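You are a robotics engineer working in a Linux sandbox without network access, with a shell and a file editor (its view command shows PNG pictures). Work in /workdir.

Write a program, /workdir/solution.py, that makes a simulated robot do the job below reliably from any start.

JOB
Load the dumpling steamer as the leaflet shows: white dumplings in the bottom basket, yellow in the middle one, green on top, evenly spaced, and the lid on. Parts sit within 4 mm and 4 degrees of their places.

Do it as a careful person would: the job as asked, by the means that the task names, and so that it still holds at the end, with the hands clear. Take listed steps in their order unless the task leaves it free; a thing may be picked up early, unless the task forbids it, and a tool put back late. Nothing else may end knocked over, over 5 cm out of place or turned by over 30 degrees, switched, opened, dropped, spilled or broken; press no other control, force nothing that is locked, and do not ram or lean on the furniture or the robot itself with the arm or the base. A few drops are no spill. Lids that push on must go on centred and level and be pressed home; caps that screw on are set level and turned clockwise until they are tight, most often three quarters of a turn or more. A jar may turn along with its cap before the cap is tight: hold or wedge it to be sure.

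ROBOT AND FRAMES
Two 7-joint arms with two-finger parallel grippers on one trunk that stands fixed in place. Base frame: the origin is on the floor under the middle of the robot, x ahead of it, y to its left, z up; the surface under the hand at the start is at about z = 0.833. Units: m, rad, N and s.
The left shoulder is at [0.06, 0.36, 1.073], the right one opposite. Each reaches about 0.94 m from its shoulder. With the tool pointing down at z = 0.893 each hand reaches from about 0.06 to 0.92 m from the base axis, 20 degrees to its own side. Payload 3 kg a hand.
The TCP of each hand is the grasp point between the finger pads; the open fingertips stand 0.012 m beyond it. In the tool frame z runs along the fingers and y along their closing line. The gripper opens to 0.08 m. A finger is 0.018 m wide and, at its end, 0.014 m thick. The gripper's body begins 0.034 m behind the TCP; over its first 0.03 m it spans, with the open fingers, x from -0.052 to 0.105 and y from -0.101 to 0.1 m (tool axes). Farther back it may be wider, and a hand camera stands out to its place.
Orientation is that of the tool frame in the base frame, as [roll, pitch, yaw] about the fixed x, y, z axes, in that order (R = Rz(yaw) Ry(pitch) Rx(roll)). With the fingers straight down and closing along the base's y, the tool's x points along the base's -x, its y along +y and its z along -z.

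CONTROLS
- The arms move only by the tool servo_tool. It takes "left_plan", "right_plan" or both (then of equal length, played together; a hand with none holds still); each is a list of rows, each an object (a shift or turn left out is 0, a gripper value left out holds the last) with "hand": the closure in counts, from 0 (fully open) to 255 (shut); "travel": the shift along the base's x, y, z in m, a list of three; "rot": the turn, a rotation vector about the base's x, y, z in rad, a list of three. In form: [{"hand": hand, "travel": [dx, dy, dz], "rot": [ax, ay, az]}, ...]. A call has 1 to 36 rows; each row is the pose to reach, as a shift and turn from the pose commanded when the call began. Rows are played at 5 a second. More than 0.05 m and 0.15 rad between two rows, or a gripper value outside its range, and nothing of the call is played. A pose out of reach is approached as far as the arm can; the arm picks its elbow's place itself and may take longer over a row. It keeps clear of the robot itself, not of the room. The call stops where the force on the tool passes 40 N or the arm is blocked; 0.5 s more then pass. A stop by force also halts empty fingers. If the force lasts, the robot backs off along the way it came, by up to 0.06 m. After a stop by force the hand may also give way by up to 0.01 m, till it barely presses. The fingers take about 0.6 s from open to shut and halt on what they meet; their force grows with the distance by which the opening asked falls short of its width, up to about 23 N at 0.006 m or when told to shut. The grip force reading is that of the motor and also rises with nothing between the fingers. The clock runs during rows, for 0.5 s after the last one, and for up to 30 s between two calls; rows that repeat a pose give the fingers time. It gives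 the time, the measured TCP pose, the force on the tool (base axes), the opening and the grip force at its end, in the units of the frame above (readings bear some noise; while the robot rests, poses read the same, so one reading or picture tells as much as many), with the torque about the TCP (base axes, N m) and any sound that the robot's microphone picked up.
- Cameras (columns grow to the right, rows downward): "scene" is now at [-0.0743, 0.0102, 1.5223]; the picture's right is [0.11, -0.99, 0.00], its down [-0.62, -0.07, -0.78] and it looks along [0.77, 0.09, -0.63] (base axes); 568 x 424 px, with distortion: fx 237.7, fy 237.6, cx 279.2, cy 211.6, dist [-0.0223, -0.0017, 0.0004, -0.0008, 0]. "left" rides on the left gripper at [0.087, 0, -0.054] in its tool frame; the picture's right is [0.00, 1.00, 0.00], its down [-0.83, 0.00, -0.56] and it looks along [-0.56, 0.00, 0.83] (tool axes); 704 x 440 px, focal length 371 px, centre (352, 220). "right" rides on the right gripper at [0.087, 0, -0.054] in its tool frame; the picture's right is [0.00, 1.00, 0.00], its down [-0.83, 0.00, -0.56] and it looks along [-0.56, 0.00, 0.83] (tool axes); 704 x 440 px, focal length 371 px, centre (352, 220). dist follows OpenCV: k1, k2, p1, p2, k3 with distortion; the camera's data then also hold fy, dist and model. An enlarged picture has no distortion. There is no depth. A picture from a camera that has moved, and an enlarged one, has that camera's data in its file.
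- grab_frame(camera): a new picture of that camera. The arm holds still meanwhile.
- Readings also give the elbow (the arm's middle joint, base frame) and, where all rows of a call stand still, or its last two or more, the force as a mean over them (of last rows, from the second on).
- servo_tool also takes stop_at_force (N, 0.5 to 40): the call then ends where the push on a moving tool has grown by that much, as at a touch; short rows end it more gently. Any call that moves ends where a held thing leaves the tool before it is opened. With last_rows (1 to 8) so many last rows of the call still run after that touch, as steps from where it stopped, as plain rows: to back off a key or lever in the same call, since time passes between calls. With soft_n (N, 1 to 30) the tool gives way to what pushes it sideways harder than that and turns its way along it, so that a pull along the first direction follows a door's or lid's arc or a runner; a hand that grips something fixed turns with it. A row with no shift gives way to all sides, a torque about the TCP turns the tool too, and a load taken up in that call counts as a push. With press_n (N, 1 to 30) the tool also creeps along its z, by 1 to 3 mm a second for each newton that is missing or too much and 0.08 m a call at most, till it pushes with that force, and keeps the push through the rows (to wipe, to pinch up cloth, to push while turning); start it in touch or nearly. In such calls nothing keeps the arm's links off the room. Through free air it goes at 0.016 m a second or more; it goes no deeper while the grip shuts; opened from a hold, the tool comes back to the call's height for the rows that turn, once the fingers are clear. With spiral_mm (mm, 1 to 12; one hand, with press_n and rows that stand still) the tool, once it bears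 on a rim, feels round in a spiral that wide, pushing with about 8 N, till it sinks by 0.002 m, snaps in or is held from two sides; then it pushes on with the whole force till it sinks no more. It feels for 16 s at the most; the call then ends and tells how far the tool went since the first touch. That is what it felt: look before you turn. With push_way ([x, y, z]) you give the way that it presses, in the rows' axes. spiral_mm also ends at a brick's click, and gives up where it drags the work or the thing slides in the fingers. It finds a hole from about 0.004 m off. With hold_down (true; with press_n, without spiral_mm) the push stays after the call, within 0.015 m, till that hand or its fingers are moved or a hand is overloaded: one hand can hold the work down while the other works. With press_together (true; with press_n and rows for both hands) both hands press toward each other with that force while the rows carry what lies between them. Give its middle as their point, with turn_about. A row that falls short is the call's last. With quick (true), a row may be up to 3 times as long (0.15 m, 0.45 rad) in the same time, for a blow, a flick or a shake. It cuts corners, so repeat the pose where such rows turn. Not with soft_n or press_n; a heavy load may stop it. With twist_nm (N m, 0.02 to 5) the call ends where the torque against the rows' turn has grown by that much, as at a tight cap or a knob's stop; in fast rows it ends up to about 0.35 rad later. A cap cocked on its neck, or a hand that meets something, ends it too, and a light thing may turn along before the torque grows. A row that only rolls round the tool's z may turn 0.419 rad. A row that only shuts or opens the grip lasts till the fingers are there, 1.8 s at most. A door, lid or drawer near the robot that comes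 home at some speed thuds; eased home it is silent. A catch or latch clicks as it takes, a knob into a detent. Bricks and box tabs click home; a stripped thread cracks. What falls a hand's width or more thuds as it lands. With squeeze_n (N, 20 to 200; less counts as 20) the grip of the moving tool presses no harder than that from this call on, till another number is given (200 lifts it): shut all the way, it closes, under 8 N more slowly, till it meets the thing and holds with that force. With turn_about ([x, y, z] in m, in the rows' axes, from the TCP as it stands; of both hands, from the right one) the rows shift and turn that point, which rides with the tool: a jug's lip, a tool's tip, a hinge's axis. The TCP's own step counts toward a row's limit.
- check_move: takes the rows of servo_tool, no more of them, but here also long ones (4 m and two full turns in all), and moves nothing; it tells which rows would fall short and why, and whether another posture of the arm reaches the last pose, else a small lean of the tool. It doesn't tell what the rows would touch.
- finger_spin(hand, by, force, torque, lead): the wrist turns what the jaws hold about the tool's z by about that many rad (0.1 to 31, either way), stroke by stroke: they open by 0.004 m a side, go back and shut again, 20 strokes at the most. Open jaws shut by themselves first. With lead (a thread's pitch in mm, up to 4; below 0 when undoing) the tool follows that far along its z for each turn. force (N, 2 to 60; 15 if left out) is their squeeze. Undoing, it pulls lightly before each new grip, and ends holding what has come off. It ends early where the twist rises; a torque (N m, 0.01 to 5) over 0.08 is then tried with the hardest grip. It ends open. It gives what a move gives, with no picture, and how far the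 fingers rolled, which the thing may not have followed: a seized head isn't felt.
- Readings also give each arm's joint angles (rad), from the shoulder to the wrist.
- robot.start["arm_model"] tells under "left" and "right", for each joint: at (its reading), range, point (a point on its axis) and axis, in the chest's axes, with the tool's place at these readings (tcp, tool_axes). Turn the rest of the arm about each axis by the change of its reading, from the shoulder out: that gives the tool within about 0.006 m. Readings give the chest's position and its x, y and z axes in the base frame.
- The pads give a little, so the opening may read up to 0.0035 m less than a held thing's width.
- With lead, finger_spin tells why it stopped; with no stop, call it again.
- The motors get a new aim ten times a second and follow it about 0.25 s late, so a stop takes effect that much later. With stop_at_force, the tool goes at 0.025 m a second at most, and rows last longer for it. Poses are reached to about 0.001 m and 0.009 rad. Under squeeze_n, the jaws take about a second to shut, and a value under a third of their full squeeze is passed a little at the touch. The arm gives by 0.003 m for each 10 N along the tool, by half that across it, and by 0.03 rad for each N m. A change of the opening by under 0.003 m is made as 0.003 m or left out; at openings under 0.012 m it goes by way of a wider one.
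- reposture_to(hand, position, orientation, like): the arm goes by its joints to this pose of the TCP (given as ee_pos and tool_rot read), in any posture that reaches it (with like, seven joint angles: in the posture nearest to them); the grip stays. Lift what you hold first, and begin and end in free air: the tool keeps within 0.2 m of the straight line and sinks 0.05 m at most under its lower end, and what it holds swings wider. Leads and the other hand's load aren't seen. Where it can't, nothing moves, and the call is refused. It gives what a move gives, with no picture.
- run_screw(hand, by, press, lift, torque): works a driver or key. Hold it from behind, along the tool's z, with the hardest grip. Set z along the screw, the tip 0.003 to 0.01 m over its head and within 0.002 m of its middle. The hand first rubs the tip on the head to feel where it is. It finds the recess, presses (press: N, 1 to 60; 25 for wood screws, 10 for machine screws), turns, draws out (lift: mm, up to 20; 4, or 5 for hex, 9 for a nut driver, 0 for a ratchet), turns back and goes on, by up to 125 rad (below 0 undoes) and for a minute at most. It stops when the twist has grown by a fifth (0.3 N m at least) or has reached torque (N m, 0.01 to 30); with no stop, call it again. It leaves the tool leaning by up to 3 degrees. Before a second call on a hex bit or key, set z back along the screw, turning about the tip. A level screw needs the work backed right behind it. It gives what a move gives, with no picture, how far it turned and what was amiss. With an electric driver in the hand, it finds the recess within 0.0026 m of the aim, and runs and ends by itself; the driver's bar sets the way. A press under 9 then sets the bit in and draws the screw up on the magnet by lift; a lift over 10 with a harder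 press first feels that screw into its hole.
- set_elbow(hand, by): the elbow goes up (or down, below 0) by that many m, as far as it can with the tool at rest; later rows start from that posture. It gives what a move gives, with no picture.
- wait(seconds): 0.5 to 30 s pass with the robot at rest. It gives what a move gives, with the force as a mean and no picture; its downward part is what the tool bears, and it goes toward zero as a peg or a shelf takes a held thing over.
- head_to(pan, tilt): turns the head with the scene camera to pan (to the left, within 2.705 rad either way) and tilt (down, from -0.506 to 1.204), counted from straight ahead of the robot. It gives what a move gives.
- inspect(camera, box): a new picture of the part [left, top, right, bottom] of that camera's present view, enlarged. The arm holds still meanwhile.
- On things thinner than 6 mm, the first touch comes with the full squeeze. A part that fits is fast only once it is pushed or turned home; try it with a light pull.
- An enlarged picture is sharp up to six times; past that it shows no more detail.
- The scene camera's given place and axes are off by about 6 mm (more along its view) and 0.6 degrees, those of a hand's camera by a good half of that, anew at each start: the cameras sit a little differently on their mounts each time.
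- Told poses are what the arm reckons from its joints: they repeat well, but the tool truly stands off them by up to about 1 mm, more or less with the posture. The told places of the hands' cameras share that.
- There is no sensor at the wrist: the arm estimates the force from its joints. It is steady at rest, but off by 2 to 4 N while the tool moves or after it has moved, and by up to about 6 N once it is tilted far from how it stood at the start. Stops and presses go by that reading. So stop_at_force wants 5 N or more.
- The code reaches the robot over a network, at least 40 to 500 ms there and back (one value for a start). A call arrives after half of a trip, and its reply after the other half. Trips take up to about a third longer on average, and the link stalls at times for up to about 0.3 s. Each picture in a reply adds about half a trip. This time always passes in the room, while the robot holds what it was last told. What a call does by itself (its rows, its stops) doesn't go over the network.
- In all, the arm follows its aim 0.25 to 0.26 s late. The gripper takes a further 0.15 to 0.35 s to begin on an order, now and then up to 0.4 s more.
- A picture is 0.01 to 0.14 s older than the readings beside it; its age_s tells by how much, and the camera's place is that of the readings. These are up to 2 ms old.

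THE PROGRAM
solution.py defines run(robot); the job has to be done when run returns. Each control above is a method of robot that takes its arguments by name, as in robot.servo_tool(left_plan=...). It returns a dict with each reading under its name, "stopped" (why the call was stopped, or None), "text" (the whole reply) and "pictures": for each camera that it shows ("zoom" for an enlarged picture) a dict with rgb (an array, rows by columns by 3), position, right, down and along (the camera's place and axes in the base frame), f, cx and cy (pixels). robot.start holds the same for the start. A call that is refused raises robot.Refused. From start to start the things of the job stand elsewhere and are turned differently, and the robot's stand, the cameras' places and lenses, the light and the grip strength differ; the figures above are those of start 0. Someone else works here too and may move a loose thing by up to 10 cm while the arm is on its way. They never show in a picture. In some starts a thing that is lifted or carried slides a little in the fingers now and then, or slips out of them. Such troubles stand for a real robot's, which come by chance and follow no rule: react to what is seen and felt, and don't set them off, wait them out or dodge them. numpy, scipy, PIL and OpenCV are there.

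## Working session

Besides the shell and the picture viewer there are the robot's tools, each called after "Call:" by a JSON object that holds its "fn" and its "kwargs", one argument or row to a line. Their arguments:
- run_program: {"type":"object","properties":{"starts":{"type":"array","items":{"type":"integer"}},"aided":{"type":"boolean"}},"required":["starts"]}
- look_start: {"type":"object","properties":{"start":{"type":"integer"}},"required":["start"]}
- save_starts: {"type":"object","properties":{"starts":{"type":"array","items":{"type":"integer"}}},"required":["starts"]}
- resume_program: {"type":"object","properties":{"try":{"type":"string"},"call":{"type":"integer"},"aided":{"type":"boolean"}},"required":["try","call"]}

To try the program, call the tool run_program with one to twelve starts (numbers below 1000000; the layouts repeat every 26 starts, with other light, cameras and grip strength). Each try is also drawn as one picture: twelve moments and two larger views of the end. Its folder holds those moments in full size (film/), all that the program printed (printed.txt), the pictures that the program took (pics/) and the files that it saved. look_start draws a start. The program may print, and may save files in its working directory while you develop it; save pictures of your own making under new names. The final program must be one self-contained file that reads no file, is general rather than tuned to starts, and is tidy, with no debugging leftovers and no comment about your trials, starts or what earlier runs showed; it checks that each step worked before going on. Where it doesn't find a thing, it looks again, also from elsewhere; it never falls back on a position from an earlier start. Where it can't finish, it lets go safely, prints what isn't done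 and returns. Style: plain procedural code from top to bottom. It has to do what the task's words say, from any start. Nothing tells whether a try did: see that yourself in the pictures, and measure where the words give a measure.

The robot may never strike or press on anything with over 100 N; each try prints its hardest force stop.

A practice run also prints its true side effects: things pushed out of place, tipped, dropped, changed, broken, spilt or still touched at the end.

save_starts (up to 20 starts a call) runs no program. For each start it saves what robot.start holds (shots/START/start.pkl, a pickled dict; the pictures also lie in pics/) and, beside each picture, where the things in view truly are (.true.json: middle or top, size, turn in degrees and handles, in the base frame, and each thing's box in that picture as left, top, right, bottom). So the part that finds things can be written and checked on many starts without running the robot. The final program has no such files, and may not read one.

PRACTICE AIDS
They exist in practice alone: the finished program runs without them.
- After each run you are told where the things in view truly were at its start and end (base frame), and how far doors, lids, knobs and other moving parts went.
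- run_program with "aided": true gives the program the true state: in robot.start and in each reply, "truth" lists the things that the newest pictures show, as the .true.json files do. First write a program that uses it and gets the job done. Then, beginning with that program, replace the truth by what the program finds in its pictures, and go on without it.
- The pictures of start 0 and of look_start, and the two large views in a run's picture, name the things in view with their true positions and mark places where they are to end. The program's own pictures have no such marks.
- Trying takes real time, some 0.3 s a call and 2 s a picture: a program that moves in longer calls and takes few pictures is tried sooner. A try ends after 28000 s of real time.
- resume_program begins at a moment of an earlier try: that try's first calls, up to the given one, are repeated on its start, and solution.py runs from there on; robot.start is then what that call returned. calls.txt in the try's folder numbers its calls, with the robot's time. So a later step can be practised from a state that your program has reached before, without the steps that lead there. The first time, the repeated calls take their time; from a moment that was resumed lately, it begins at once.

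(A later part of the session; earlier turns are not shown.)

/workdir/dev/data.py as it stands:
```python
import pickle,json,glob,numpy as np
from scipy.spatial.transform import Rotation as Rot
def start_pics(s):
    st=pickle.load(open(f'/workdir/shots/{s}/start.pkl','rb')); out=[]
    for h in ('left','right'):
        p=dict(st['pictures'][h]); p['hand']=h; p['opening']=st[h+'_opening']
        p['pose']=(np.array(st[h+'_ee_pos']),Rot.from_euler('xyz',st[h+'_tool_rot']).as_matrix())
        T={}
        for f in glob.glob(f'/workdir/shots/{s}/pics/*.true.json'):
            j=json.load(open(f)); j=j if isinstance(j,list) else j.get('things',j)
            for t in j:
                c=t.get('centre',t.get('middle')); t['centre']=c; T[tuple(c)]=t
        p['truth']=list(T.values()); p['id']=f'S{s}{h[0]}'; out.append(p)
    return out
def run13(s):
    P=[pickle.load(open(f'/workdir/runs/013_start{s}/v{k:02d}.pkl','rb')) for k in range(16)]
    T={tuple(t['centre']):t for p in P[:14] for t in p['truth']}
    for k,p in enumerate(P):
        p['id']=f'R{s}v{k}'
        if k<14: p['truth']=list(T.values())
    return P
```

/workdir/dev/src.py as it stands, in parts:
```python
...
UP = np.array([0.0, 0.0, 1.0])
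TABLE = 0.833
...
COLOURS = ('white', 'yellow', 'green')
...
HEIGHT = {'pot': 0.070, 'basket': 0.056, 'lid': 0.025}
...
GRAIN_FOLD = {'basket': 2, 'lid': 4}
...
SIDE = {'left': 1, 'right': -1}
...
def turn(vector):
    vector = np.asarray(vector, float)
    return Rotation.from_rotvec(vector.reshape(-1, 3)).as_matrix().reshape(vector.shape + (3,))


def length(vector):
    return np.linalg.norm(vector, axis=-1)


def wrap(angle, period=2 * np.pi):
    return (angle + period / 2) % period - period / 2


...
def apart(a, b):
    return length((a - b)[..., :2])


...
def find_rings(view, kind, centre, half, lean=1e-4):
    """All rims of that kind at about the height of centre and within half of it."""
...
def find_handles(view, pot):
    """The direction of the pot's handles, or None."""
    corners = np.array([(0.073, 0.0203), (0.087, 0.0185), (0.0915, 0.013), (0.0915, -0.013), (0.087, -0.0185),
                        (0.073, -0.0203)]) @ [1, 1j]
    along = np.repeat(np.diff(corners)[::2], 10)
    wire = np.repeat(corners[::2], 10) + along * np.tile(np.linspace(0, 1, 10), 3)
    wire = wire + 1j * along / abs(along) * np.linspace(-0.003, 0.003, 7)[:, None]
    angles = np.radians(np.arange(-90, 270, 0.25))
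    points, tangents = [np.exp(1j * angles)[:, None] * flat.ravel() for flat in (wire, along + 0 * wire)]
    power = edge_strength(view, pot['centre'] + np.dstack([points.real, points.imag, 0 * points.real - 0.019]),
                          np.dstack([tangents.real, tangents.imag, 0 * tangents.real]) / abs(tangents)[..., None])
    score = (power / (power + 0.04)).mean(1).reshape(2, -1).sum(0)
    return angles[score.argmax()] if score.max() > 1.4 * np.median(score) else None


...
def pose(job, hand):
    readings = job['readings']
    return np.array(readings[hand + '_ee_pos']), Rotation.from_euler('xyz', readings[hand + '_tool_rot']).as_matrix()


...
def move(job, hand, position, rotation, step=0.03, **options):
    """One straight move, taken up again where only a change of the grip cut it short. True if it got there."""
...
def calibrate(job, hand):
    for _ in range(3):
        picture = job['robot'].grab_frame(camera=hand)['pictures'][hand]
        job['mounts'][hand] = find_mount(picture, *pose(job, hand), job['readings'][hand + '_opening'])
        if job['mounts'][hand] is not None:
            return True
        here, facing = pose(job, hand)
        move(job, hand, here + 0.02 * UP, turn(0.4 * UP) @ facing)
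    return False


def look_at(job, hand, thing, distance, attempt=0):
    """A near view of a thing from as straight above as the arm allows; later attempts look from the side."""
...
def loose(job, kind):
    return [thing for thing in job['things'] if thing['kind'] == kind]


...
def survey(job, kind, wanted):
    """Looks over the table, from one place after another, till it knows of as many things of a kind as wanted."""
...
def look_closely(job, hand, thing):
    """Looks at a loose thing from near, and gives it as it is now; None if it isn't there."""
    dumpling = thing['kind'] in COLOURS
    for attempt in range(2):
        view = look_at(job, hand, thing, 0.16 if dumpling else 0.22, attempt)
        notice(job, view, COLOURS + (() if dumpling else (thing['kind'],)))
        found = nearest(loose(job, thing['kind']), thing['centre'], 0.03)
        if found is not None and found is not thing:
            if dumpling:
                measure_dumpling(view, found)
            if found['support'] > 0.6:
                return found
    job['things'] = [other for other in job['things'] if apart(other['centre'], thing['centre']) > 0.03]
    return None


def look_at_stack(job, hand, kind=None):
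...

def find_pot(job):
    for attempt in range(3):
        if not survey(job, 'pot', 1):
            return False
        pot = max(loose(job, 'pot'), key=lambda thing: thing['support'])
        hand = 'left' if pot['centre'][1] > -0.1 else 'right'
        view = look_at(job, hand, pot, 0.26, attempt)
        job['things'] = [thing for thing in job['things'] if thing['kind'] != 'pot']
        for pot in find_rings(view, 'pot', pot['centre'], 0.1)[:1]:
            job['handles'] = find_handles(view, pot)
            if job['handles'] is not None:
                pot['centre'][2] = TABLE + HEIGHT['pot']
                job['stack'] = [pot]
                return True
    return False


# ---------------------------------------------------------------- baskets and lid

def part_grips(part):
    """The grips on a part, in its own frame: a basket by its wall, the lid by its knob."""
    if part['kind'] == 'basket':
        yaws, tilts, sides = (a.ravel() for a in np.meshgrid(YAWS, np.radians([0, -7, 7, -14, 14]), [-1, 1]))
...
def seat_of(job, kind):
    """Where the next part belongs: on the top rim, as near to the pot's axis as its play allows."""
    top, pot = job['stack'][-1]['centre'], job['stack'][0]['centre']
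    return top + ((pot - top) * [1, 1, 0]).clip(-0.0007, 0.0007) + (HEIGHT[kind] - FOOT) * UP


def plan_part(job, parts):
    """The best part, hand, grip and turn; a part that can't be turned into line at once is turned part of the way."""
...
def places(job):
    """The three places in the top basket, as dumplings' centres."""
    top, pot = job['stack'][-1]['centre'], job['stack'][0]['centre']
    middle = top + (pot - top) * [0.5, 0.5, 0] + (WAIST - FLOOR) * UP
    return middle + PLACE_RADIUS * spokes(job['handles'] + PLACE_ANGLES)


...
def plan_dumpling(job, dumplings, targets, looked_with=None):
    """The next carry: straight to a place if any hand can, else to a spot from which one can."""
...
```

View /tmp/m.png

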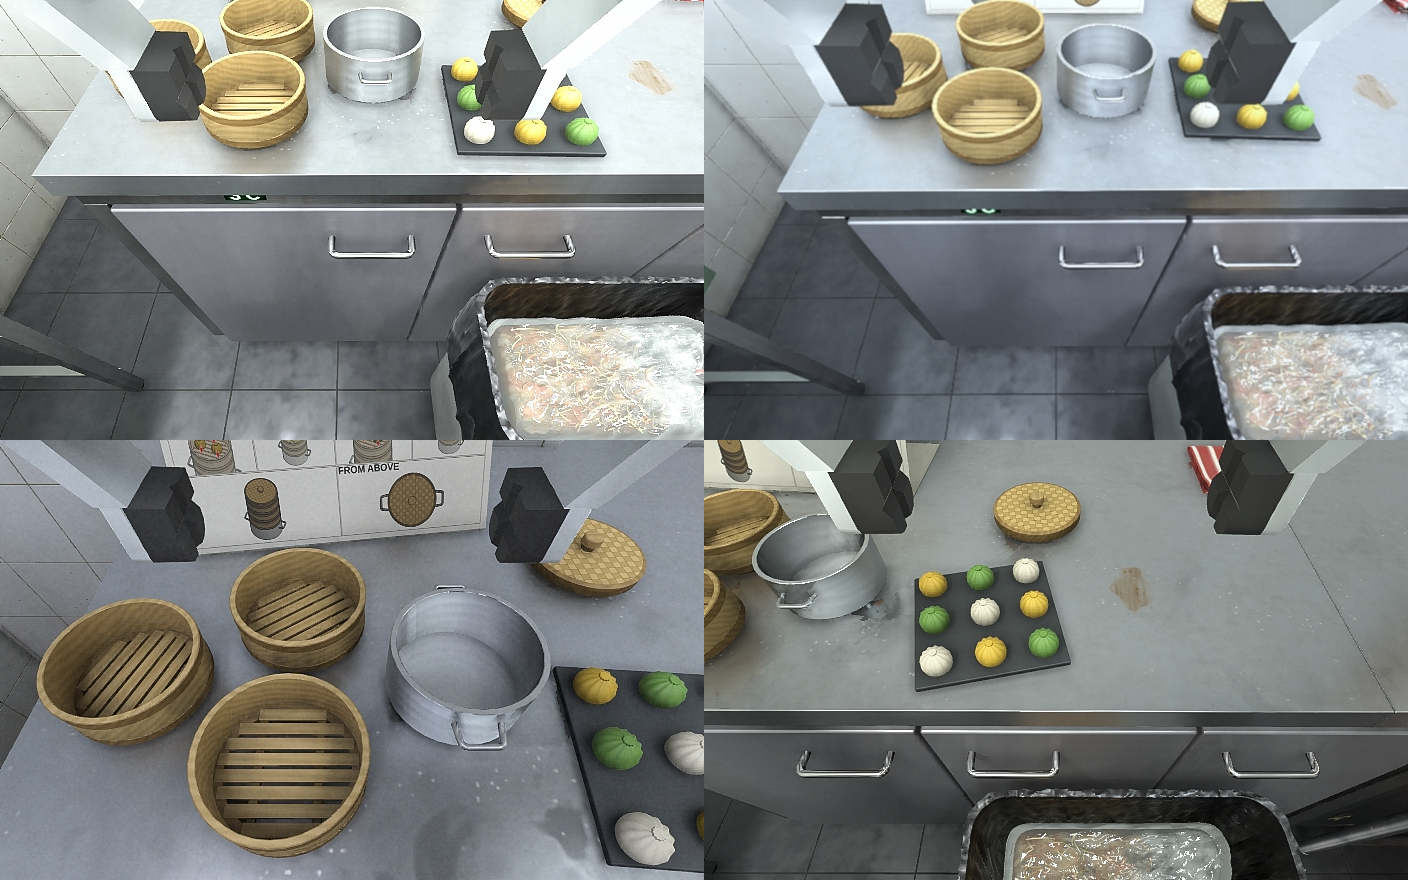

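```bash
cd /workdir && export OMP_NUM_THREADS=1 OPENBLAS_NUM_THREADS=1 && ls shots && cat > dev/t16.py <<'E'
import sys,pickle,time,numpy as np
sys.path.insert(0,'dev')
from src import *
import data
from multiprocessing import Pool
np.set_printoptions(precision=3,suppress=True,linewidth=200)
def kind_of(t):
    for k in list(HEIGHT)+list(COLOURS):
        if k in t['name']: return k
def layout(s):
    T=data.start_pics(s)[0]['truth']; things=[]; board=None; pot=None
    for t in T:
        k=kind_of(t); c=np.array(t['centre'],float)
        if 'board' in t['name']: board={'centre':np.r_[c[:2],0.841],'angle':np.radians(t['yaw'])}
        elif k=='pot': pot=np.r_[c[:2],0.903]
        elif k in HEIGHT: things.append({'kind':k,'centre':np.r_[c[:2],TABLE+HEIGHT[k]],'axis':UP,'grain':np.radians(t['yaw'])})
        elif k: things.append({'kind':k,'centre':c-0.005*UP,'axis':UP,'tilt':t['tilt']})
    if pot is None:
        b=min([t for t in things if t['kind']=='basket'],key=lambda t:t['centre'][0]); pot=np.r_[0.76,b['centre'][1]-0.165,0.903]
    for t in things:
        if t.get('tilt',0)>8 and board is not None:
            loc=(t['centre']-board['centre'])@turn(board['angle']*UP); i=np.argmax(abs(loc[:2])); n=turn(board['angle']*UP)[:,i]*np.sign(loc[i])
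            t['axis']=np.cos(np.radians(t['tilt']))*UP+np.sin(np.radians(t['tilt']))*n
    job={'things':things,'board':board,'stack':[{'kind':'pot','centre':pot,'axis':UP}],'handles':0.0,'inside':[],'load':[],'mistakes':[]}
    job['front']=min(t['centre'][0]-(0.019 if t['kind'] in COLOURS else 0.072) for t in things+job['stack'])
    return job
def desc(R):
    return '%4.0f/%3.0f'%(np.degrees(np.arctan2(-R[0,1],R[1,1])),np.degrees(np.arcsin(R[2,0]*-1)))
def work(s):
    job=layout(s); out=['== %d pot %s n=%d'%(s,job['stack'][0]['centre'],len(job['things']))]
    for step in ('basket','white','basket','yellow','basket','green','lid'):
        if step in HEIGHT:
            t0=time.time(); plan=plan_part(job,loose(job,step))
            if not plan: out.append('  %s NO PLAN'%step); 
            else:
                part=plan['part']; ang=np.arctan2(plan['spin'][1,0],plan['spin'][0,0])
                left=wrap(part['grain']+ang,2*np.pi/GRAIN_FOLD[step])
                out.append('  %s %s %s pick %s put %s turn %.0f %s t=%.1f'%(step,plan['hand'],part['centre'][:2],desc(plan['rotation']),desc(plan['spin']@plan['rotation']),np.degrees(ang),'PARTIAL' if abs(left)>0.01 else '',time.time()-t0))
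                job['things']=[t for t in job['things'] if t is not part]
            job['stack'].append({'kind':step,'centre':seat_of(job,step),'axis':UP}); job['inside']=[]
        else:
            targets=list(places(job))
            for _ in range(6):
                if not targets or not loose(job,step): break
                t0=time.time(); plan=plan_dumpling(job,loose(job,step),targets)
                if not plan: out.append('  %s NO PLAN %s'%(step,[(d['centre'],d['tilt']) for d in loose(job,step)])); break
                d=plan['dumpling']
                out.append('    %s %s %s tilt %d pick %s put %s depth %.1f merit %.1f %s t=%.1f'%(step,plan['hand'],d['centre'][:2],d.get('tilt',0),desc(plan['pick']),desc(plan['put']),plan['depth']*1e3,plan['merit']*1e3,'' if plan['final'] else 'RELAY %s'%plan['target'],time.time()-t0))
                job['things']=[t for t in job['things'] if t is not d]; n={'kind':step,'centre':plan['target'],'axis':UP,'tilt':0}
                if plan['final']: job['inside'].append(n); targets=[t for t in targets if t is not plan['target']]
                else: job['things'].append(n)
    return out
if __name__=='__main__':
    S=[int(a) for a in sys.argv[1:]] or range(26)
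    with Pool(2) as P: R=sum(P.map(work,S),[])
    print('\n'.join(R))
E
time python dev/t16.py 0 15
```

```text
0
1
10
11
12
13
14
15
16
17
18
19
2
20
21
22
23
24
25
3
4
5
6
7
8
9
== 0 pot [0.76  0.065 0.903] n=13
  basket left [0.665 0.23 ] pick -105/  0 put  -15/  0 turn 90  t=0.1
    white left [ 0.666 -0.122] tilt 0 pick  -40/  8 put  -30/  8 depth 6.0 merit -2.8  t=1.2
    white left [0.625 0.011] tilt 0 pick -115/ -8 put  -90/ -8 depth 6.0 merit -3.1  t=0.8
    white right [ 0.732 -0.188] tilt 0 pick   30/  0 put   30/  0 depth 6.0 merit -6.2  t=0.3
  basket left [0.84 0.23] pick  -75/  0 put  -20/  0 turn 55  t=0.0
    yellow left [ 0.6   -0.122] tilt 0 pick  -40/ -8 put  -90/ -8 depth 6.0 merit -2.9  t=0.9
    yellow left [ 0.732 -0.056] tilt 0 pick   40/ 11 put  -30/ 11 depth 9.0 merit -3.2  t=0.6
    yellow left [ 0.666 -0.188] tilt 0 pick  -40/ 11 put -150/ 11 depth 9.0 merit -3.3  t=0.3
  basket left [0.743 0.385] pick  -35/  0 put  -13/  0 turn 22  t=0.0
    green left [ 0.6   -0.188] tilt 0 pick  -45/  8 put  -30/  8 depth 6.0 merit -2.8  t=0.8
    green left [ 0.666 -0.056] tilt 0 pick  -80/ -8 put   30/ -8 depth 6.0 merit -3.0  t=0.6
    green left [ 0.732 -0.122] tilt 0 pick  160/-14 put  -95/-14 depth 9.0 merit -4.3  t=0.3
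  lid right [ 0.912 -0.176] pick -175/-30 put -150/-30 turn 25  t=0.0
== 15 pot [0.76  0.065 0.903] n=13
  basket left [0.665 0.23 ] pick -105/  0 put  -15/  0 turn 90  t=0.1
    white left [ 0.683 -0.124] tilt 0 pick  -40/  8 put  -30/  8 depth 6.0 merit -2.8  t=1.2
    white left [ 0.617 -0.059] tilt 0 pick  -35/ -8 put  -90/ -8 depth 6.0 merit -2.9  t=0.8
    white right [ 0.75  -0.189] tilt 0 pick   30/  0 put   30/  0 depth 6.0 merit -6.2  t=0.3
  basket left [0.84 0.23] pick  -75/  0 put  -20/  0 turn 55  t=0.0
    yellow left [ 0.617 -0.125] tilt 0 pick  -40/ -8 put   30/ -8 depth 6.0 merit -2.9  t=0.9
    yellow left [ 0.684 -0.19 ] tilt 0 pick  140/-14 put  -90/-14 depth 10.5 merit -4.3  t=0.5
    yellow left [ 0.749 -0.057] tilt 0 pick   50/ 11 put  -30/ 11 depth 9.0 merit -6.1  t=0.3
  basket left [0.766 0.386] pick  -35/  0 put  -15/  0 turn 20  t=0.0
    green left [ 0.683 -0.058] tilt 0 pick  -80/ -8 put  -90/ -8 depth 6.0 merit -3.0  t=0.7
    green left [ 0.618 -0.191] tilt 0 pick  -45/  8 put -150/  8 depth 6.0 merit -3.0  t=0.5
    green left [ 0.749 -0.123] tilt 0 pick  165/-17 put  155/-17 depth 10.5 merit -6.0  t=0.2
  lid right [ 0.893 -0.203] pick   25/ 20 put   10/ 20 turn -15  t=0.0
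real	0m6.324s
user	0m11.054s
sys	0m0.715s
```

```bash
cd /workdir && export OMP_NUM_THREADS=1 OPENBLAS_NUM_THREADS=1 && time python dev/t16.py > /tmp/plan.txt; grep -E "==|NO PLAN|RELAY|PARTIAL|lid|tilt [1-9]" /tmp/plan.txt; grep -oE "merit -?[0-9.]+" /tmp/plan.txt | sort -k2 -n | head -20 | tr '\n' ' '
```

```text
== 0 pot [0.76  0.065 0.903] n=13
  lid right [ 0.912 -0.176] pick -175/-30 put -150/-30 turn 25  t=0.0
== 1 pot [0.76  0.015 0.903] n=13
  lid right [ 0.966 -0.232] pick -175/-50 put  166/-50 turn -19  t=0.0
== 2 pot [0.76  0.015 0.903] n=13
  lid right [ 0.937 -0.3  ] pick  160/-37 put -162/-37 turn 38  t=0.0
== 3 pot [0.76  0.165 0.903] n=13
    white right [ 0.78  -0.191] tilt 0 pick  -15/  0 put   35/  0 depth 6.0 merit -1.9 RELAY [0.63  0.015 0.85 ] t=0.6
  lid right [ 0.949 -0.155] pick -160/-50 put  172/-50 turn -28  t=0.0
== 4 pot [0.76  0.165 0.903] n=13
    white left [0.596 0.034] tilt 28 pick    0/ 20 put   30/ -8 depth 6.0 merit -2.9  t=0.4
  lid right [ 0.884 -0.061] pick -160/-37 put -161/-37 turn -1  t=0.0
== 5 pot [0.76  0.165 0.903] n=13
  lid right [ 0.905 -0.101] pick -155/-44 put -176/-44 turn -21  t=0.0
== 6 pot [ 0.76  -0.035  0.903] n=13
  lid right [ 0.977 -0.294] pick -180/-50 put  179/-50 turn -1  t=0.0
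== 7 pot [0.76  0.015 0.903] n=13
  lid right [ 0.907 -0.246] pick   10/ 20 put   24/ 20 turn 14  t=0.0
== 8 pot [0.76  0.015 0.903] n=13
  lid right [ 0.903 -0.223] pick   10/ 20 put   -2/ 20 turn -12  t=0.0
== 9 pot [0.76  0.065 0.903] n=13
  lid right [ 0.898 -0.257] pick   25/ 20 put   12/ 20 turn -13  t=0.0
== 10 pot [0.76  0.065 0.903] n=13
  lid right [ 0.889 -0.151] pick   15/ 20 put   30/ 20 turn 15  t=0.0
== 11 pot [ 0.76  -0.035  0.903] n=13
    white right [ 0.759 -0.377] tilt 22 pick   85/ 30 put   90/  8 depth 6.0 merit -3.1  t=0.1
  lid right [ 0.899 -0.266] pick    5/ 20 put   62/ 20 turn 57  t=0.0
== 12 pot [0.76  0.065 0.903] n=13
  lid right [ 0.897 -0.153] pick  165/-30 put  180/-30 turn 15  t=0.0
== 13 pot [0.76  0.015 0.903] n=13
  lid right [ 0.946 -0.252] pick  170/-44 put  166/-44 turn -4  t=0.0
== 14 pot [0.76  0.065 0.903] n=13
    white left [ 0.585 -0.045] tilt 21 pick  175/-29 put  -90/ -8 depth 6.0 merit -3.1  t=0.4
  lid right [ 0.964 -0.213] pick  170/-50 put -139/-50 turn 51  t=0.0
== 15 pot [0.76  0.065 0.903] n=13
  lid right [ 0.893 -0.203] pick   25/ 20 put   10/ 20 turn -15  t=0.0
== 16 pot [0.76  0.115 0.903] n=13
    white right [ 0.772 -0.213] tilt 28 pick   85/ 28 put   30/  0 depth 6.0 merit -2.1 RELAY [ 0.64  -0.025  0.85 ] t=0.5
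  lid right [ 0.922 -0.151] pick -165/-37 put  174/-37 turn -21  t=0.0
== 17 pot [0.76  0.015 0.903] n=13
    white right [ 0.756 -0.35 ] tilt 19 pick  -90/-23 put   30/ -4 depth 6.0 merit -4.2  t=0.4
  lid right [ 0.871 -0.169] pick   35/ 20 put   27/ 20 turn -8  t=0.0
== 18 pot [0.76  0.065 0.903] n=13
  lid right [ 0.95  -0.195] pick -170/-50 put -162/-50 turn 8  t=0.0
== 19 pot [0.81  0.115 0.903] n=13
    white left [ 0.63  -0.057] tilt 29 pick   -4/ 25 put   30/ -4 depth 6.0 merit -4.4  t=0.6
    white right [ 0.798 -0.213] tilt 0 pick   30/  0 put   30/  0 depth 6.0 merit -1.8 RELAY [0.68  0.005 0.842] t=0.7
    yellow right [ 0.732 -0.212] tilt 0 pick   10/  0 put   30/  0 depth 6.0 merit -1.8 RELAY [0.68  0.005 0.842] t=0.6
    green right [ 0.799 -0.147] tilt 0 pick   15/  0 put   25/  0 depth 6.0 merit -1.8 RELAY [ 0.67  -0.075  0.85 ] t=0.5
  lid right [ 0.946 -0.127] pick -165/-50 put -169/-50 turn -4  t=0.0
== 20 pot [0.76  0.065 0.903] n=13
  lid right [ 0.918 -0.224] pick  170/-30 put  160/-30 turn -10  t=0.0
== 21 pot [0.76  0.065 0.903] n=13
  lid right [ 0.952 -0.136] pick -170/-50 put -174/-50 turn -4  t=0.0
== 22 pot [0.76  0.065 0.903] n=13
    white left [ 0.589 -0.085] tilt 22 pick   -5/ 30 put  -30/  8 depth 6.0 merit -2.9  t=0.6
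  lid right [ 0.889 -0.179] pick   15/ 20 put   24/ 20 turn 9  t=0.0
== 23 pot [0.76  0.065 0.903] n=13
  lid right [ 0.898 -0.183] pick  160/-30 put  166/-30 turn 6  t=0.0
== 24 pot [ 0.76  -0.035  0.903] n=13
    white right [ 0.593 -0.178] tilt 22 pick   -5/ 30 put  -30/  8 depth 6.0 merit -2.9  t=0.1
  lid right [ 0.94  -0.322] pick  165/-37 put  165/-37 turn 0  t=0.0
== 25 pot [0.76  0.015 0.903] n=13
  lid right [ 0.918 -0.286] pick  155/-30 put  167/-30 turn 12  t=0.0
merit -9.7 merit -9.0 merit -9.0 merit -8.9 merit -8.9 merit -7.9 merit -7.7 merit -7.7 merit -7.4 merit -7.4 merit -7.1 merit -7.1 merit -7.1 merit -7.1 merit -7.1 merit -7.0 merit -7.0 merit -7.0 merit -7.0 merit -6.9 
real	1m9.153s
user	2m1.983s
sys	0m7.747s
```

```bash
cd /workdir && ls runs/013_start1 runs/013_start1/pics | head -70; head -8 runs/013_start1/calls.txt; cat runs/013_start1/pics/*left.json | head -c 900; df -h /workdir | tail -1
```

```text
runs/013_start1:
calls.txt
f_left_a.pkl
f_left_b.pkl
f_right_a.pkl
f_right_b.pkl
film
film.png
pics
printed.txt
solution.py
v00.pkl
v01.pkl
v02.pkl
v03.pkl
v04.pkl
v05.pkl
v06.pkl
v07.pkl
v08.pkl
v09.pkl
v10.pkl
v11.pkl
v12.pkl
v13.pkl
v14.pkl
v15.pkl

runs/013_start1/pics:
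000_left.json
000_left.png
000_right.json
000_right.png
000_scene.json
000_scene.png
003_left.json
003_left.png
004_zoom.json
004_zoom.png
005_zoom.json
005_zoom.png
008_left.json
008_left.png
011_left.json
011_left.png
013_left.json
013_left.png
016_left.json
016_left.png
018_left.json
018_left.png
022_left.json
022_left.png
026_right.json
026_right.png
027_zoom.json
027_zoom.png
028_zoom.json
028_zoom.png
031_right.json
031_right.png
033_right.json
033_right.png
036_right.json
036_right.png
038_right.json
038_right.png
041_right.json
041_right.png
044_right.json
1 1.3 s servo_tool
2 3.7 s servo_tool
3 4.1 s grab_frame
4 4.6 s inspect
5 5.1 s inspect
6 8.1 s servo_tool
7 8.4 s grab_frame
8 11.2 s servo_tool
{"position": [0.5926, 0.1235, 1.1959], "right": [0.0006, 1.0, -0.0015], "down": [0.8268, 0.0005, 0.5625], "along": [0.5625, -0.0016, -0.8268], "f": 370.6, "cx": 352.0, "cy": 220.0, "age_s": 0.021}{"position": [0.4652, 0.1814, 1.2331], "right": [0.0009, 1.0, -0.0014], "down": [0.827, 0.0001, 0.5622], "along": [0.5622, -0.0016, -0.827], "f": 370.6, "cx": 352.0, "cy": 220.0, "age_s": 0.039}{"position": [0.5734, 0.0137, 1.1338], "right": [0.0003, 1.0, -0.002], "down": [0.8269, 0.0008, 0.5623], "along": [0.5623, -0.0018, -0.8269], "f": 370.6, "cx": 352.0, "cy": 220.0, "age_s": 0.029}{"position": [0.5742, 0.1811, 1.0728], "right": [0.0008, 1.0, -0.0013], "down": [0.8268, 0.0002, 0.5625], "along": [0.5625, -0.0016, -0.8268], "f": 370.6, "cx": 352.0, "cy": 220.0, "age_s": 0.025}{"position": [0.6296, 0.1938, 1.1147], "right": [0.931, 0.3649, -0.0013], "down": [0.3028, -0.7707, 0.5607], "along": [/dev/vda        252G  2.1G   80G   3% /
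```

```bash
cd /workdir && python - <<'E'
s=open('dev/src.py').read()
a=s.index('def find_pot'); b=s.index('# ---------------------------------------------------------------- baskets and lid')
s=s[:a]+'''def find_pot(job):
    """Finds the pot, and the direction of its handles from two views that agree."""
    angles = []
    for distance in (0.3, 0.36, 0.27, 0.33, 0.4):
        if not loose(job, 'pot') and not survey(job, 'pot', 1):
            return False
        pot = max(loose(job, 'pot'), key=lambda thing: thing['support'])
        view = look_at(job, 'left' if pot['centre'][1] > -0.1 else 'right', pot, distance)
        job['things'] = [thing for thing in job['things'] if thing['kind'] != 'pot']
        for pot in find_rings(view, 'pot', pot['centre'], 0.1)[:1]:
            angle = find_handles(view, pot)
            agreeing = [other for other in angles if abs(wrap(other - angle, np.pi)) < 0.03]
            if agreeing:
                pot['centre'][2] = TABLE + HEIGHT['pot']
                job['stack'], job['handles'] = [pot], angle + wrap(agreeing[0] - angle, np.pi) / 2
                return True
            angles.append(angle)
            job['things'].append(pot)
    return False


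'''+s[b:]
s=s.replace('''    """The direction of the pot's handles, or None."""''','''    """The direction of the pot's handles."""''')
s=s.replace("    return angles[score.argmax()] if score.max() > 1.4 * np.median(score) else None\n","    return angles[score.argmax()]\n")
s=s.replace('''    job['things'] = [other for other in job['things'] if apart(other['centre'], thing['centre']) > 0.03]
    return None
''','''    job['things'] = [other for other in job['things'] if apart(other['centre'], thing['centre']) > 0.03]
    job['mistakes'].append(thing['centre'])
    return None
''')
s=s.replace('''                return True
    return bool(loose(job, kind))
''','''                return True
    job['mistakes'] = []
    return bool(loose(job, kind))
''')
open('dev/src.py','w').write(s)
E
cat > dev/wrap.py <<'E'


# ================= debug wrapper
import pickle as _pk, time as _time, traceback as _tb
_D = {'n': 0, 'stack': [], 'rec': [], 'truth': None, 't': 0.0, 'job': None, 'f': None}
np.set_printoptions(precision=4, suppress=True, linewidth=220)
def _log(*a):
    _D['f'].write('%3d %6.1f %s%s\n' % (_D['n'], _D['t'], '  ' * len(_D['stack']), ' '.join(str(x) for x in a))); _D['f'].flush()
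class _Proxy:
    def __init__(s, r): s.r = r; s.start = r.start; s.Refused = r.Refused
    def __getattr__(s, name):
        def call(**kw):
            _D['n'] += 1
            out = getattr(s.r, name)(**kw)
            _D['t'] = out.get('time_s', _D['t'])
            if 'truth' in out and name == 'grab_frame': _D['truth'] = out['truth']
            job = _D['job']
            _D['rec'].append({'n': _D['n'], 'name': name, 'stack': list(_D['stack']), 'kw': kw, 'out': {k: v for k, v in out.items() if k != 'pictures'},
                              'pics': {c: {k: v for k, v in p.items() if k != 'rgb'} for c, p in out.get('pictures', {}).items()},
                              'mounts': dict(job['mounts']) if job else {}, 'poses': {h: pose(job, h) for h in SIDE} if job else {}})
            if name in ('servo_tool', 'wait'):
                h = 'left' if 'left_plan' in kw else 'right' if 'right_plan' in kw else _D.get('h', 'left'); _D['h'] = h
                R = Rotation.from_euler('xyz', out[h + '_tool_rot']).as_matrix()
                _log('.', name[:5], h, len(kw.get(h + '_plan', [])), np.array(out[h + '_ee_pos']), _desc(R), 'open %.1f ff %.1f' % (out[h + '_opening'] * 1e3, out[h + '_finger_force']),
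                     'F', np.round(out[h + '_wrist_force'], 1), ('STOP ' + out['stopped'][:60]) if out['stopped'] else '', 'SHORT' if 'short' in out['text'] else '',
                     [l for l in out['text'].split('\n') if 'sound' in l or 'heard' in l] or '')
            else: _log('.', name, kw)
            return out
        return call
def _desc(R): return '%.0f/%.0f' % (np.degrees(np.arctan2(-R[0, 1], R[1, 1])), np.degrees(np.arcsin(-R[2, 0])))
def _tr(t):
    T = [x for x in _D['truth'] or [] if t['kind'] in x['name'] and apart(np.array(x['centre']), t['centre']) < 0.03]
    if not T: return ''
    off = 0.005 if t['kind'] in COLOURS else 0
    x = min(T, key=lambda x: length(np.array(x['centre']) - t['centre'] - (0.005 if off else -0.025) * UP))
    z = x['centre'][2] - 0.005 if off else x['foot_top_z'][1] - (0.017 if t['kind'] == 'lid' else 0)
    return ' [err %s yaw %s tilt %s]' % (np.round((t['centre'] - np.r_[x['centre'][:2], z]) * 1e3, 1), x['yaw'], x['tilt'])
def _s(x):
    if isinstance(x, dict) and 'kind' in x:
        return '<%s %s lean %.1f sup %.2f%s%s>%s' % (x['kind'], x['centre'], np.degrees(np.arccos(min(1, x.get('axis', UP)[2]))), x.get('support', -1),
            ' grain %.1f' % np.degrees(x['grain']) if x.get('grain') is not None else '', ' crown %.2f' % x['crown'] if 'crown' in x else '', _tr(x))
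    if isinstance(x, dict) and 'pick' in x: return 'PLAN %s %s pick %s put %s depth %.4f merit %.4f target %s final %s' % (x['hand'], _s(x['dumpling']), _desc(x['pick']), _desc(x['put']), x['depth'], x['merit'], x['target'], x['final'])
    if isinstance(x, dict) and 'spin' in x: return 'PLAN %s %s pick %s put %s' % (x['hand'], _s(x['part']), _desc(x['rotation']), _desc(x['spin'] @ x['rotation']))
    if isinstance(x, dict) and 'rgb' in x: return 'view'
    if isinstance(x, dict) and 'robot' in x: return ''
    if isinstance(x, (list, tuple)): return '(' + ', '.join(_s(y) for y in x) + ')' if len(x) < 4 else '[%d]' % len(x)
    if isinstance(x, np.ndarray) and x.shape == (3, 3): return _desc(x)
    if isinstance(x, float): return '%.4f' % x
    return str(x)
def _wrap(name, quiet=False):
    f = globals()[name]
    def g(*a, **k):
        if a and isinstance(a[0], dict) and 'robot' in a[0] and _D['job'] is None: _D['job'] = a[0]
        if not quiet: _log('>', name, *[_s(x) for x in a if not name.startswith('plan')])
        _D['stack'].append(name); t0 = _time.process_time()
        try: r = f(*a, **k)
        finally: _D['stack'].pop()
        if not quiet or quiet == 1 or r is False: _log('<', name, _s(r), 'cpu %.1f' % (_time.process_time() - t0))
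        job = _D['job']
        if name == 'look_at_stack':
            for t in job['stack'][-1:] + job['inside']: _log('      =', _s(t), ('off %.1f' % (1e3 * apart(places(job), t['centre']).min())) if t['kind'] in COLOURS else '')
        if name == 'survey':
            _log('      =', ' '.join('%s(%.3f,%.3f)' % (t['kind'][:3], *t['centre'][:2]) for t in job['things']), job['board'])
        if name == 'find_pot': _log('      =', [_s(t) for t in job['stack']], np.degrees(job['handles'] or 0), job['mounts'])
        if name in ('fill_basket', 'stack_part'):
            T = [t for t in _D['truth'] or [] if 'board' not in t['name'] and apart(np.array(t['centre']), job['stack'][0]['centre']) < 0.07]
            _log('      TRUTH', [(t['name'][:9], t['centre'], t['yaw'], t['tilt']) for t in T])
        return r
    globals()[name] = g
for _n in _LOUD.split():
    if _n in globals(): _wrap(_n)
for _n in _RESULT.split():
    if _n in globals(): _wrap(_n, 1)
for _n in 'move travel'.split(): _wrap(_n, 2)
_run = run
def run(robot):
    _D['f'] = open('log.txt', 'w')
    try: _run(_Proxy(robot))
    except Exception: _log(_tb.format_exc()); print(_tb.format_exc()[-600:])
    _pk.dump(_D['rec'], open('rec.pkl', 'wb'))
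    print('calls', _D['n'], 'time', _D['t'], 'cpu %.0f' % _time.process_time())
E
cat > dev/mk.sh <<'E'
#!/bin/bash
cd /workdir
{ cat dev/src.py; echo; echo "_LOUD='calibrate find_pot survey look_closely look_at_stack stack_part carry_part fill_basket carry_dumpling park right_dumpling'"
echo "_RESULT='plan_part plan_dumpling held_part held_dumpling grip_gently lower seated find_handles'"; cat dev/wrap.py; cat "$@" </dev/null; } > solution.py
python -m py_compile solution.py && echo made
E
chmod +x dev/mk.sh; dev/mk.sh
```

```text
made
```

Call:
{"fn": "run_program", "kwargs": {
  "starts": [0],
  "aided": true
}}

```text
start 0: the program ran to its end; ended at 1 s after 2 calls; force stops 0; side effects: none; picture: runs/014_start0/film.png
truly, at the start (base frame, m): bamboo basket middle [0.665, 0.23, 0.861], turned -90.0 degrees; white dumpling middle [0.625, 0.011, 0.847], turned 100.0 degrees; white dumpling middle [0.666, -0.122, 0.855], turned -50.0 degrees; white dumpling middle [0.732, -0.188, 0.855], turned -10.0 degrees; bamboo basket middle [0.84, 0.23, 0.861], turned -55.0 degrees; yellow dumpling middle [0.6, -0.122, 0.855], turned -90.0 degrees; yellow dumpling middle [0.666, -0.188, 0.855], turned -50.0 degrees; yellow dumpling middle [0.732, -0.056, 0.855], turned -10.0 degrees; bamboo basket middle [0.743, 0.385, 0.861], turned -22.0 degrees; green dumpling middle [0.6, -0.188, 0.855], turned -90.0 degrees; green dumpling middle [0.666, -0.056, 0.855], turned -50.0 degrees; green dumpling middle [0.732, -0.122, 0.855], turned -10.0 degrees; bamboo lid middle [0.912, -0.176, 0.854], turned 155.0 degrees; dumpling board middle [0.666, -0.122, 0.837], turned -90.0 degrees; steamer pot middle [0.76, 0.065, 0.868], turned 0.0 degrees
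truly, at the end (base frame, m): bamboo basket middle [0.665, 0.23, 0.861], turned -90.0 degrees; white dumpling middle [0.625, 0.011, 0.847], turned 100.0 degrees; white dumpling middle [0.666, -0.122, 0.855], turned -50.0 degrees; white dumpling middle [0.732, -0.188, 0.855], turned -10.0 degrees; bamboo basket middle [0.84, 0.23, 0.861], turned -55.0 degrees; yellow dumpling middle [0.6, -0.122, 0.855], turned -90.0 degrees; yellow dumpling middle [0.666, -0.188, 0.855], turned -50.0 degrees; yellow dumpling middle [0.732, -0.056, 0.855], turned -10.0 degrees; bamboo basket middle [0.743, 0.385, 0.861], turned -22.0 degrees; green dumpling middle [0.6, -0.188, 0.855], turned -90.0 degrees; green dumpling middle [0.666, -0.056, 0.855], turned -50.0 degrees; green dumpling middle [0.732, -0.122, 0.855], turned -10.0 degrees; bamboo lid middle [0.912, -0.176, 0.854], turned 155.0 degrees; dumpling board middle [0.666, -0.122, 0.837], turned -90.0 degrees; steamer pot middle [0.76, 0.065, 0.868], turned 0.0 degrees
 r = f(*a, **k)
             ~^^^^^^^^^
  File "solution.py", line 564, in park
    travel(job, hand, np.array([0.48, SIDE[hand] * 0.47, 1.17]), tool(0.0))
    ~~~~~~^^^^^^^^^^^^^^^^^^^^^^^^^^^^^^^^^^^^^^^^^^^^^^^^^^^^^^^^^^^^^^^^^
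  File "solution.py", line 1113, in g
    try: r = f(*a, **k)
             ~^^^^^^^^^
  File "solution.py", line 558, in travel
    stops = [rise] * (height > start[0][2] + 0.003) + [across] * (height > position[2] + 0.003) + [(position, rotation)]
            ~~~~~~~^~~~~~~~~~~~~~~~~~~~~~~~~~~~~~~~
TypeError: can't multiply sequence by non-int of type 'numpy.bool'

calls 2 time 0.0 cpu 1
```

```bash
cd /workdir && python - <<'E'
s=open('dev/src.py').read()
s=s.replace('''    stops = [rise] * (height > start[0][2] + 0.003) + [across] * (height > position[2] + 0.003) + [(position, rotation)]
    return all(move(job, hand, *stop, step) for stop in stops)
''','''    corners = [corner for corner, end in ((rise, start[0]), (across, position)) if height > end[2] + 0.003]
    return all(move(job, hand, *stop, step) for stop in corners + [(position, rotation)])
''')
open('dev/src.py','w').write(s)
E
dev/mk.sh
```

```text
made
```

Call:
{"fn": "run_program", "kwargs": {
  "starts": [0],
  "aided": true
}}

```text
start 0: the program ran to its end; ended at 454 s after 262 calls; force stops 0; side effects: none; picture: runs/015_start0/film.png
truly, at the start (base frame, m): bamboo basket middle [0.665, 0.23, 0.861], turned -90.0 degrees; white dumpling middle [0.625, 0.011, 0.847], turned 100.0 degrees; white dumpling middle [0.666, -0.122, 0.855], turned -50.0 degrees; white dumpling middle [0.732, -0.188, 0.855], turned -10.0 degrees; bamboo basket middle [0.84, 0.23, 0.861], turned -55.0 degrees; yellow dumpling middle [0.6, -0.122, 0.855], turned -90.0 degrees; yellow dumpling middle [0.666, -0.188, 0.855], turned -50.0 degrees; yellow dumpling middle [0.732, -0.056, 0.855], turned -10.0 degrees; bamboo basket middle [0.743, 0.385, 0.861], turned -22.0 degrees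; green dumpling middle [0.6, -0.188, 0.855], turned -90.0 degrees; green dumpling middle [0.666, -0.056, 0.855], turned -50.0 degrees; green dumpling middle [0.732, -0.122, 0.855], turned -10.0 degrees; bamboo lid middle [0.912, -0.176, 0.854], turned 155.0 degrees; dumpling board middle [0.666, -0.122, 0.837], turned -90.0 degrees; steamer pot middle [0.76, 0.065, 0.868], turned 0.0 degrees
truly, at the end (base frame, m): bamboo basket middle [0.762, 0.063, 0.924], turned 1.0 degrees; white dumpling middle [0.763, 0.101, 0.921], turned 125.0 degrees; white dumpling middle [0.794, 0.044, 0.921], turned -41.0 degrees; white dumpling middle [0.732, -0.188, 0.855], turned -10.0 degrees; bamboo basket middle [0.84, 0.23, 0.861], turned -55.0 degrees; yellow dumpling middle [0.6, -0.122, 0.855], turned -90.0 degrees; yellow dumpling middle [0.666, -0.188, 0.855], turned -50.0 degrees; yellow dumpling middle [0.732, -0.056, 0.855], turned -10.0 degrees; bamboo basket middle [0.743, 0.385, 0.861], turned -22.0 degrees; green dumpling middle [0.6, -0.188, 0.855], turned -90.0 degrees; green dumpling middle [0.666, -0.056, 0.855], turned -50.0 degrees; green dumpling middle [0.732, -0.122, 0.855], turned -10.0 degrees; bamboo lid middle [0.912, -0.176, 0.854], turned 155.0 degrees
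Not done: white, basket, yellow, basket, green, lid
calls 262 time 453.5 cpu 38
```

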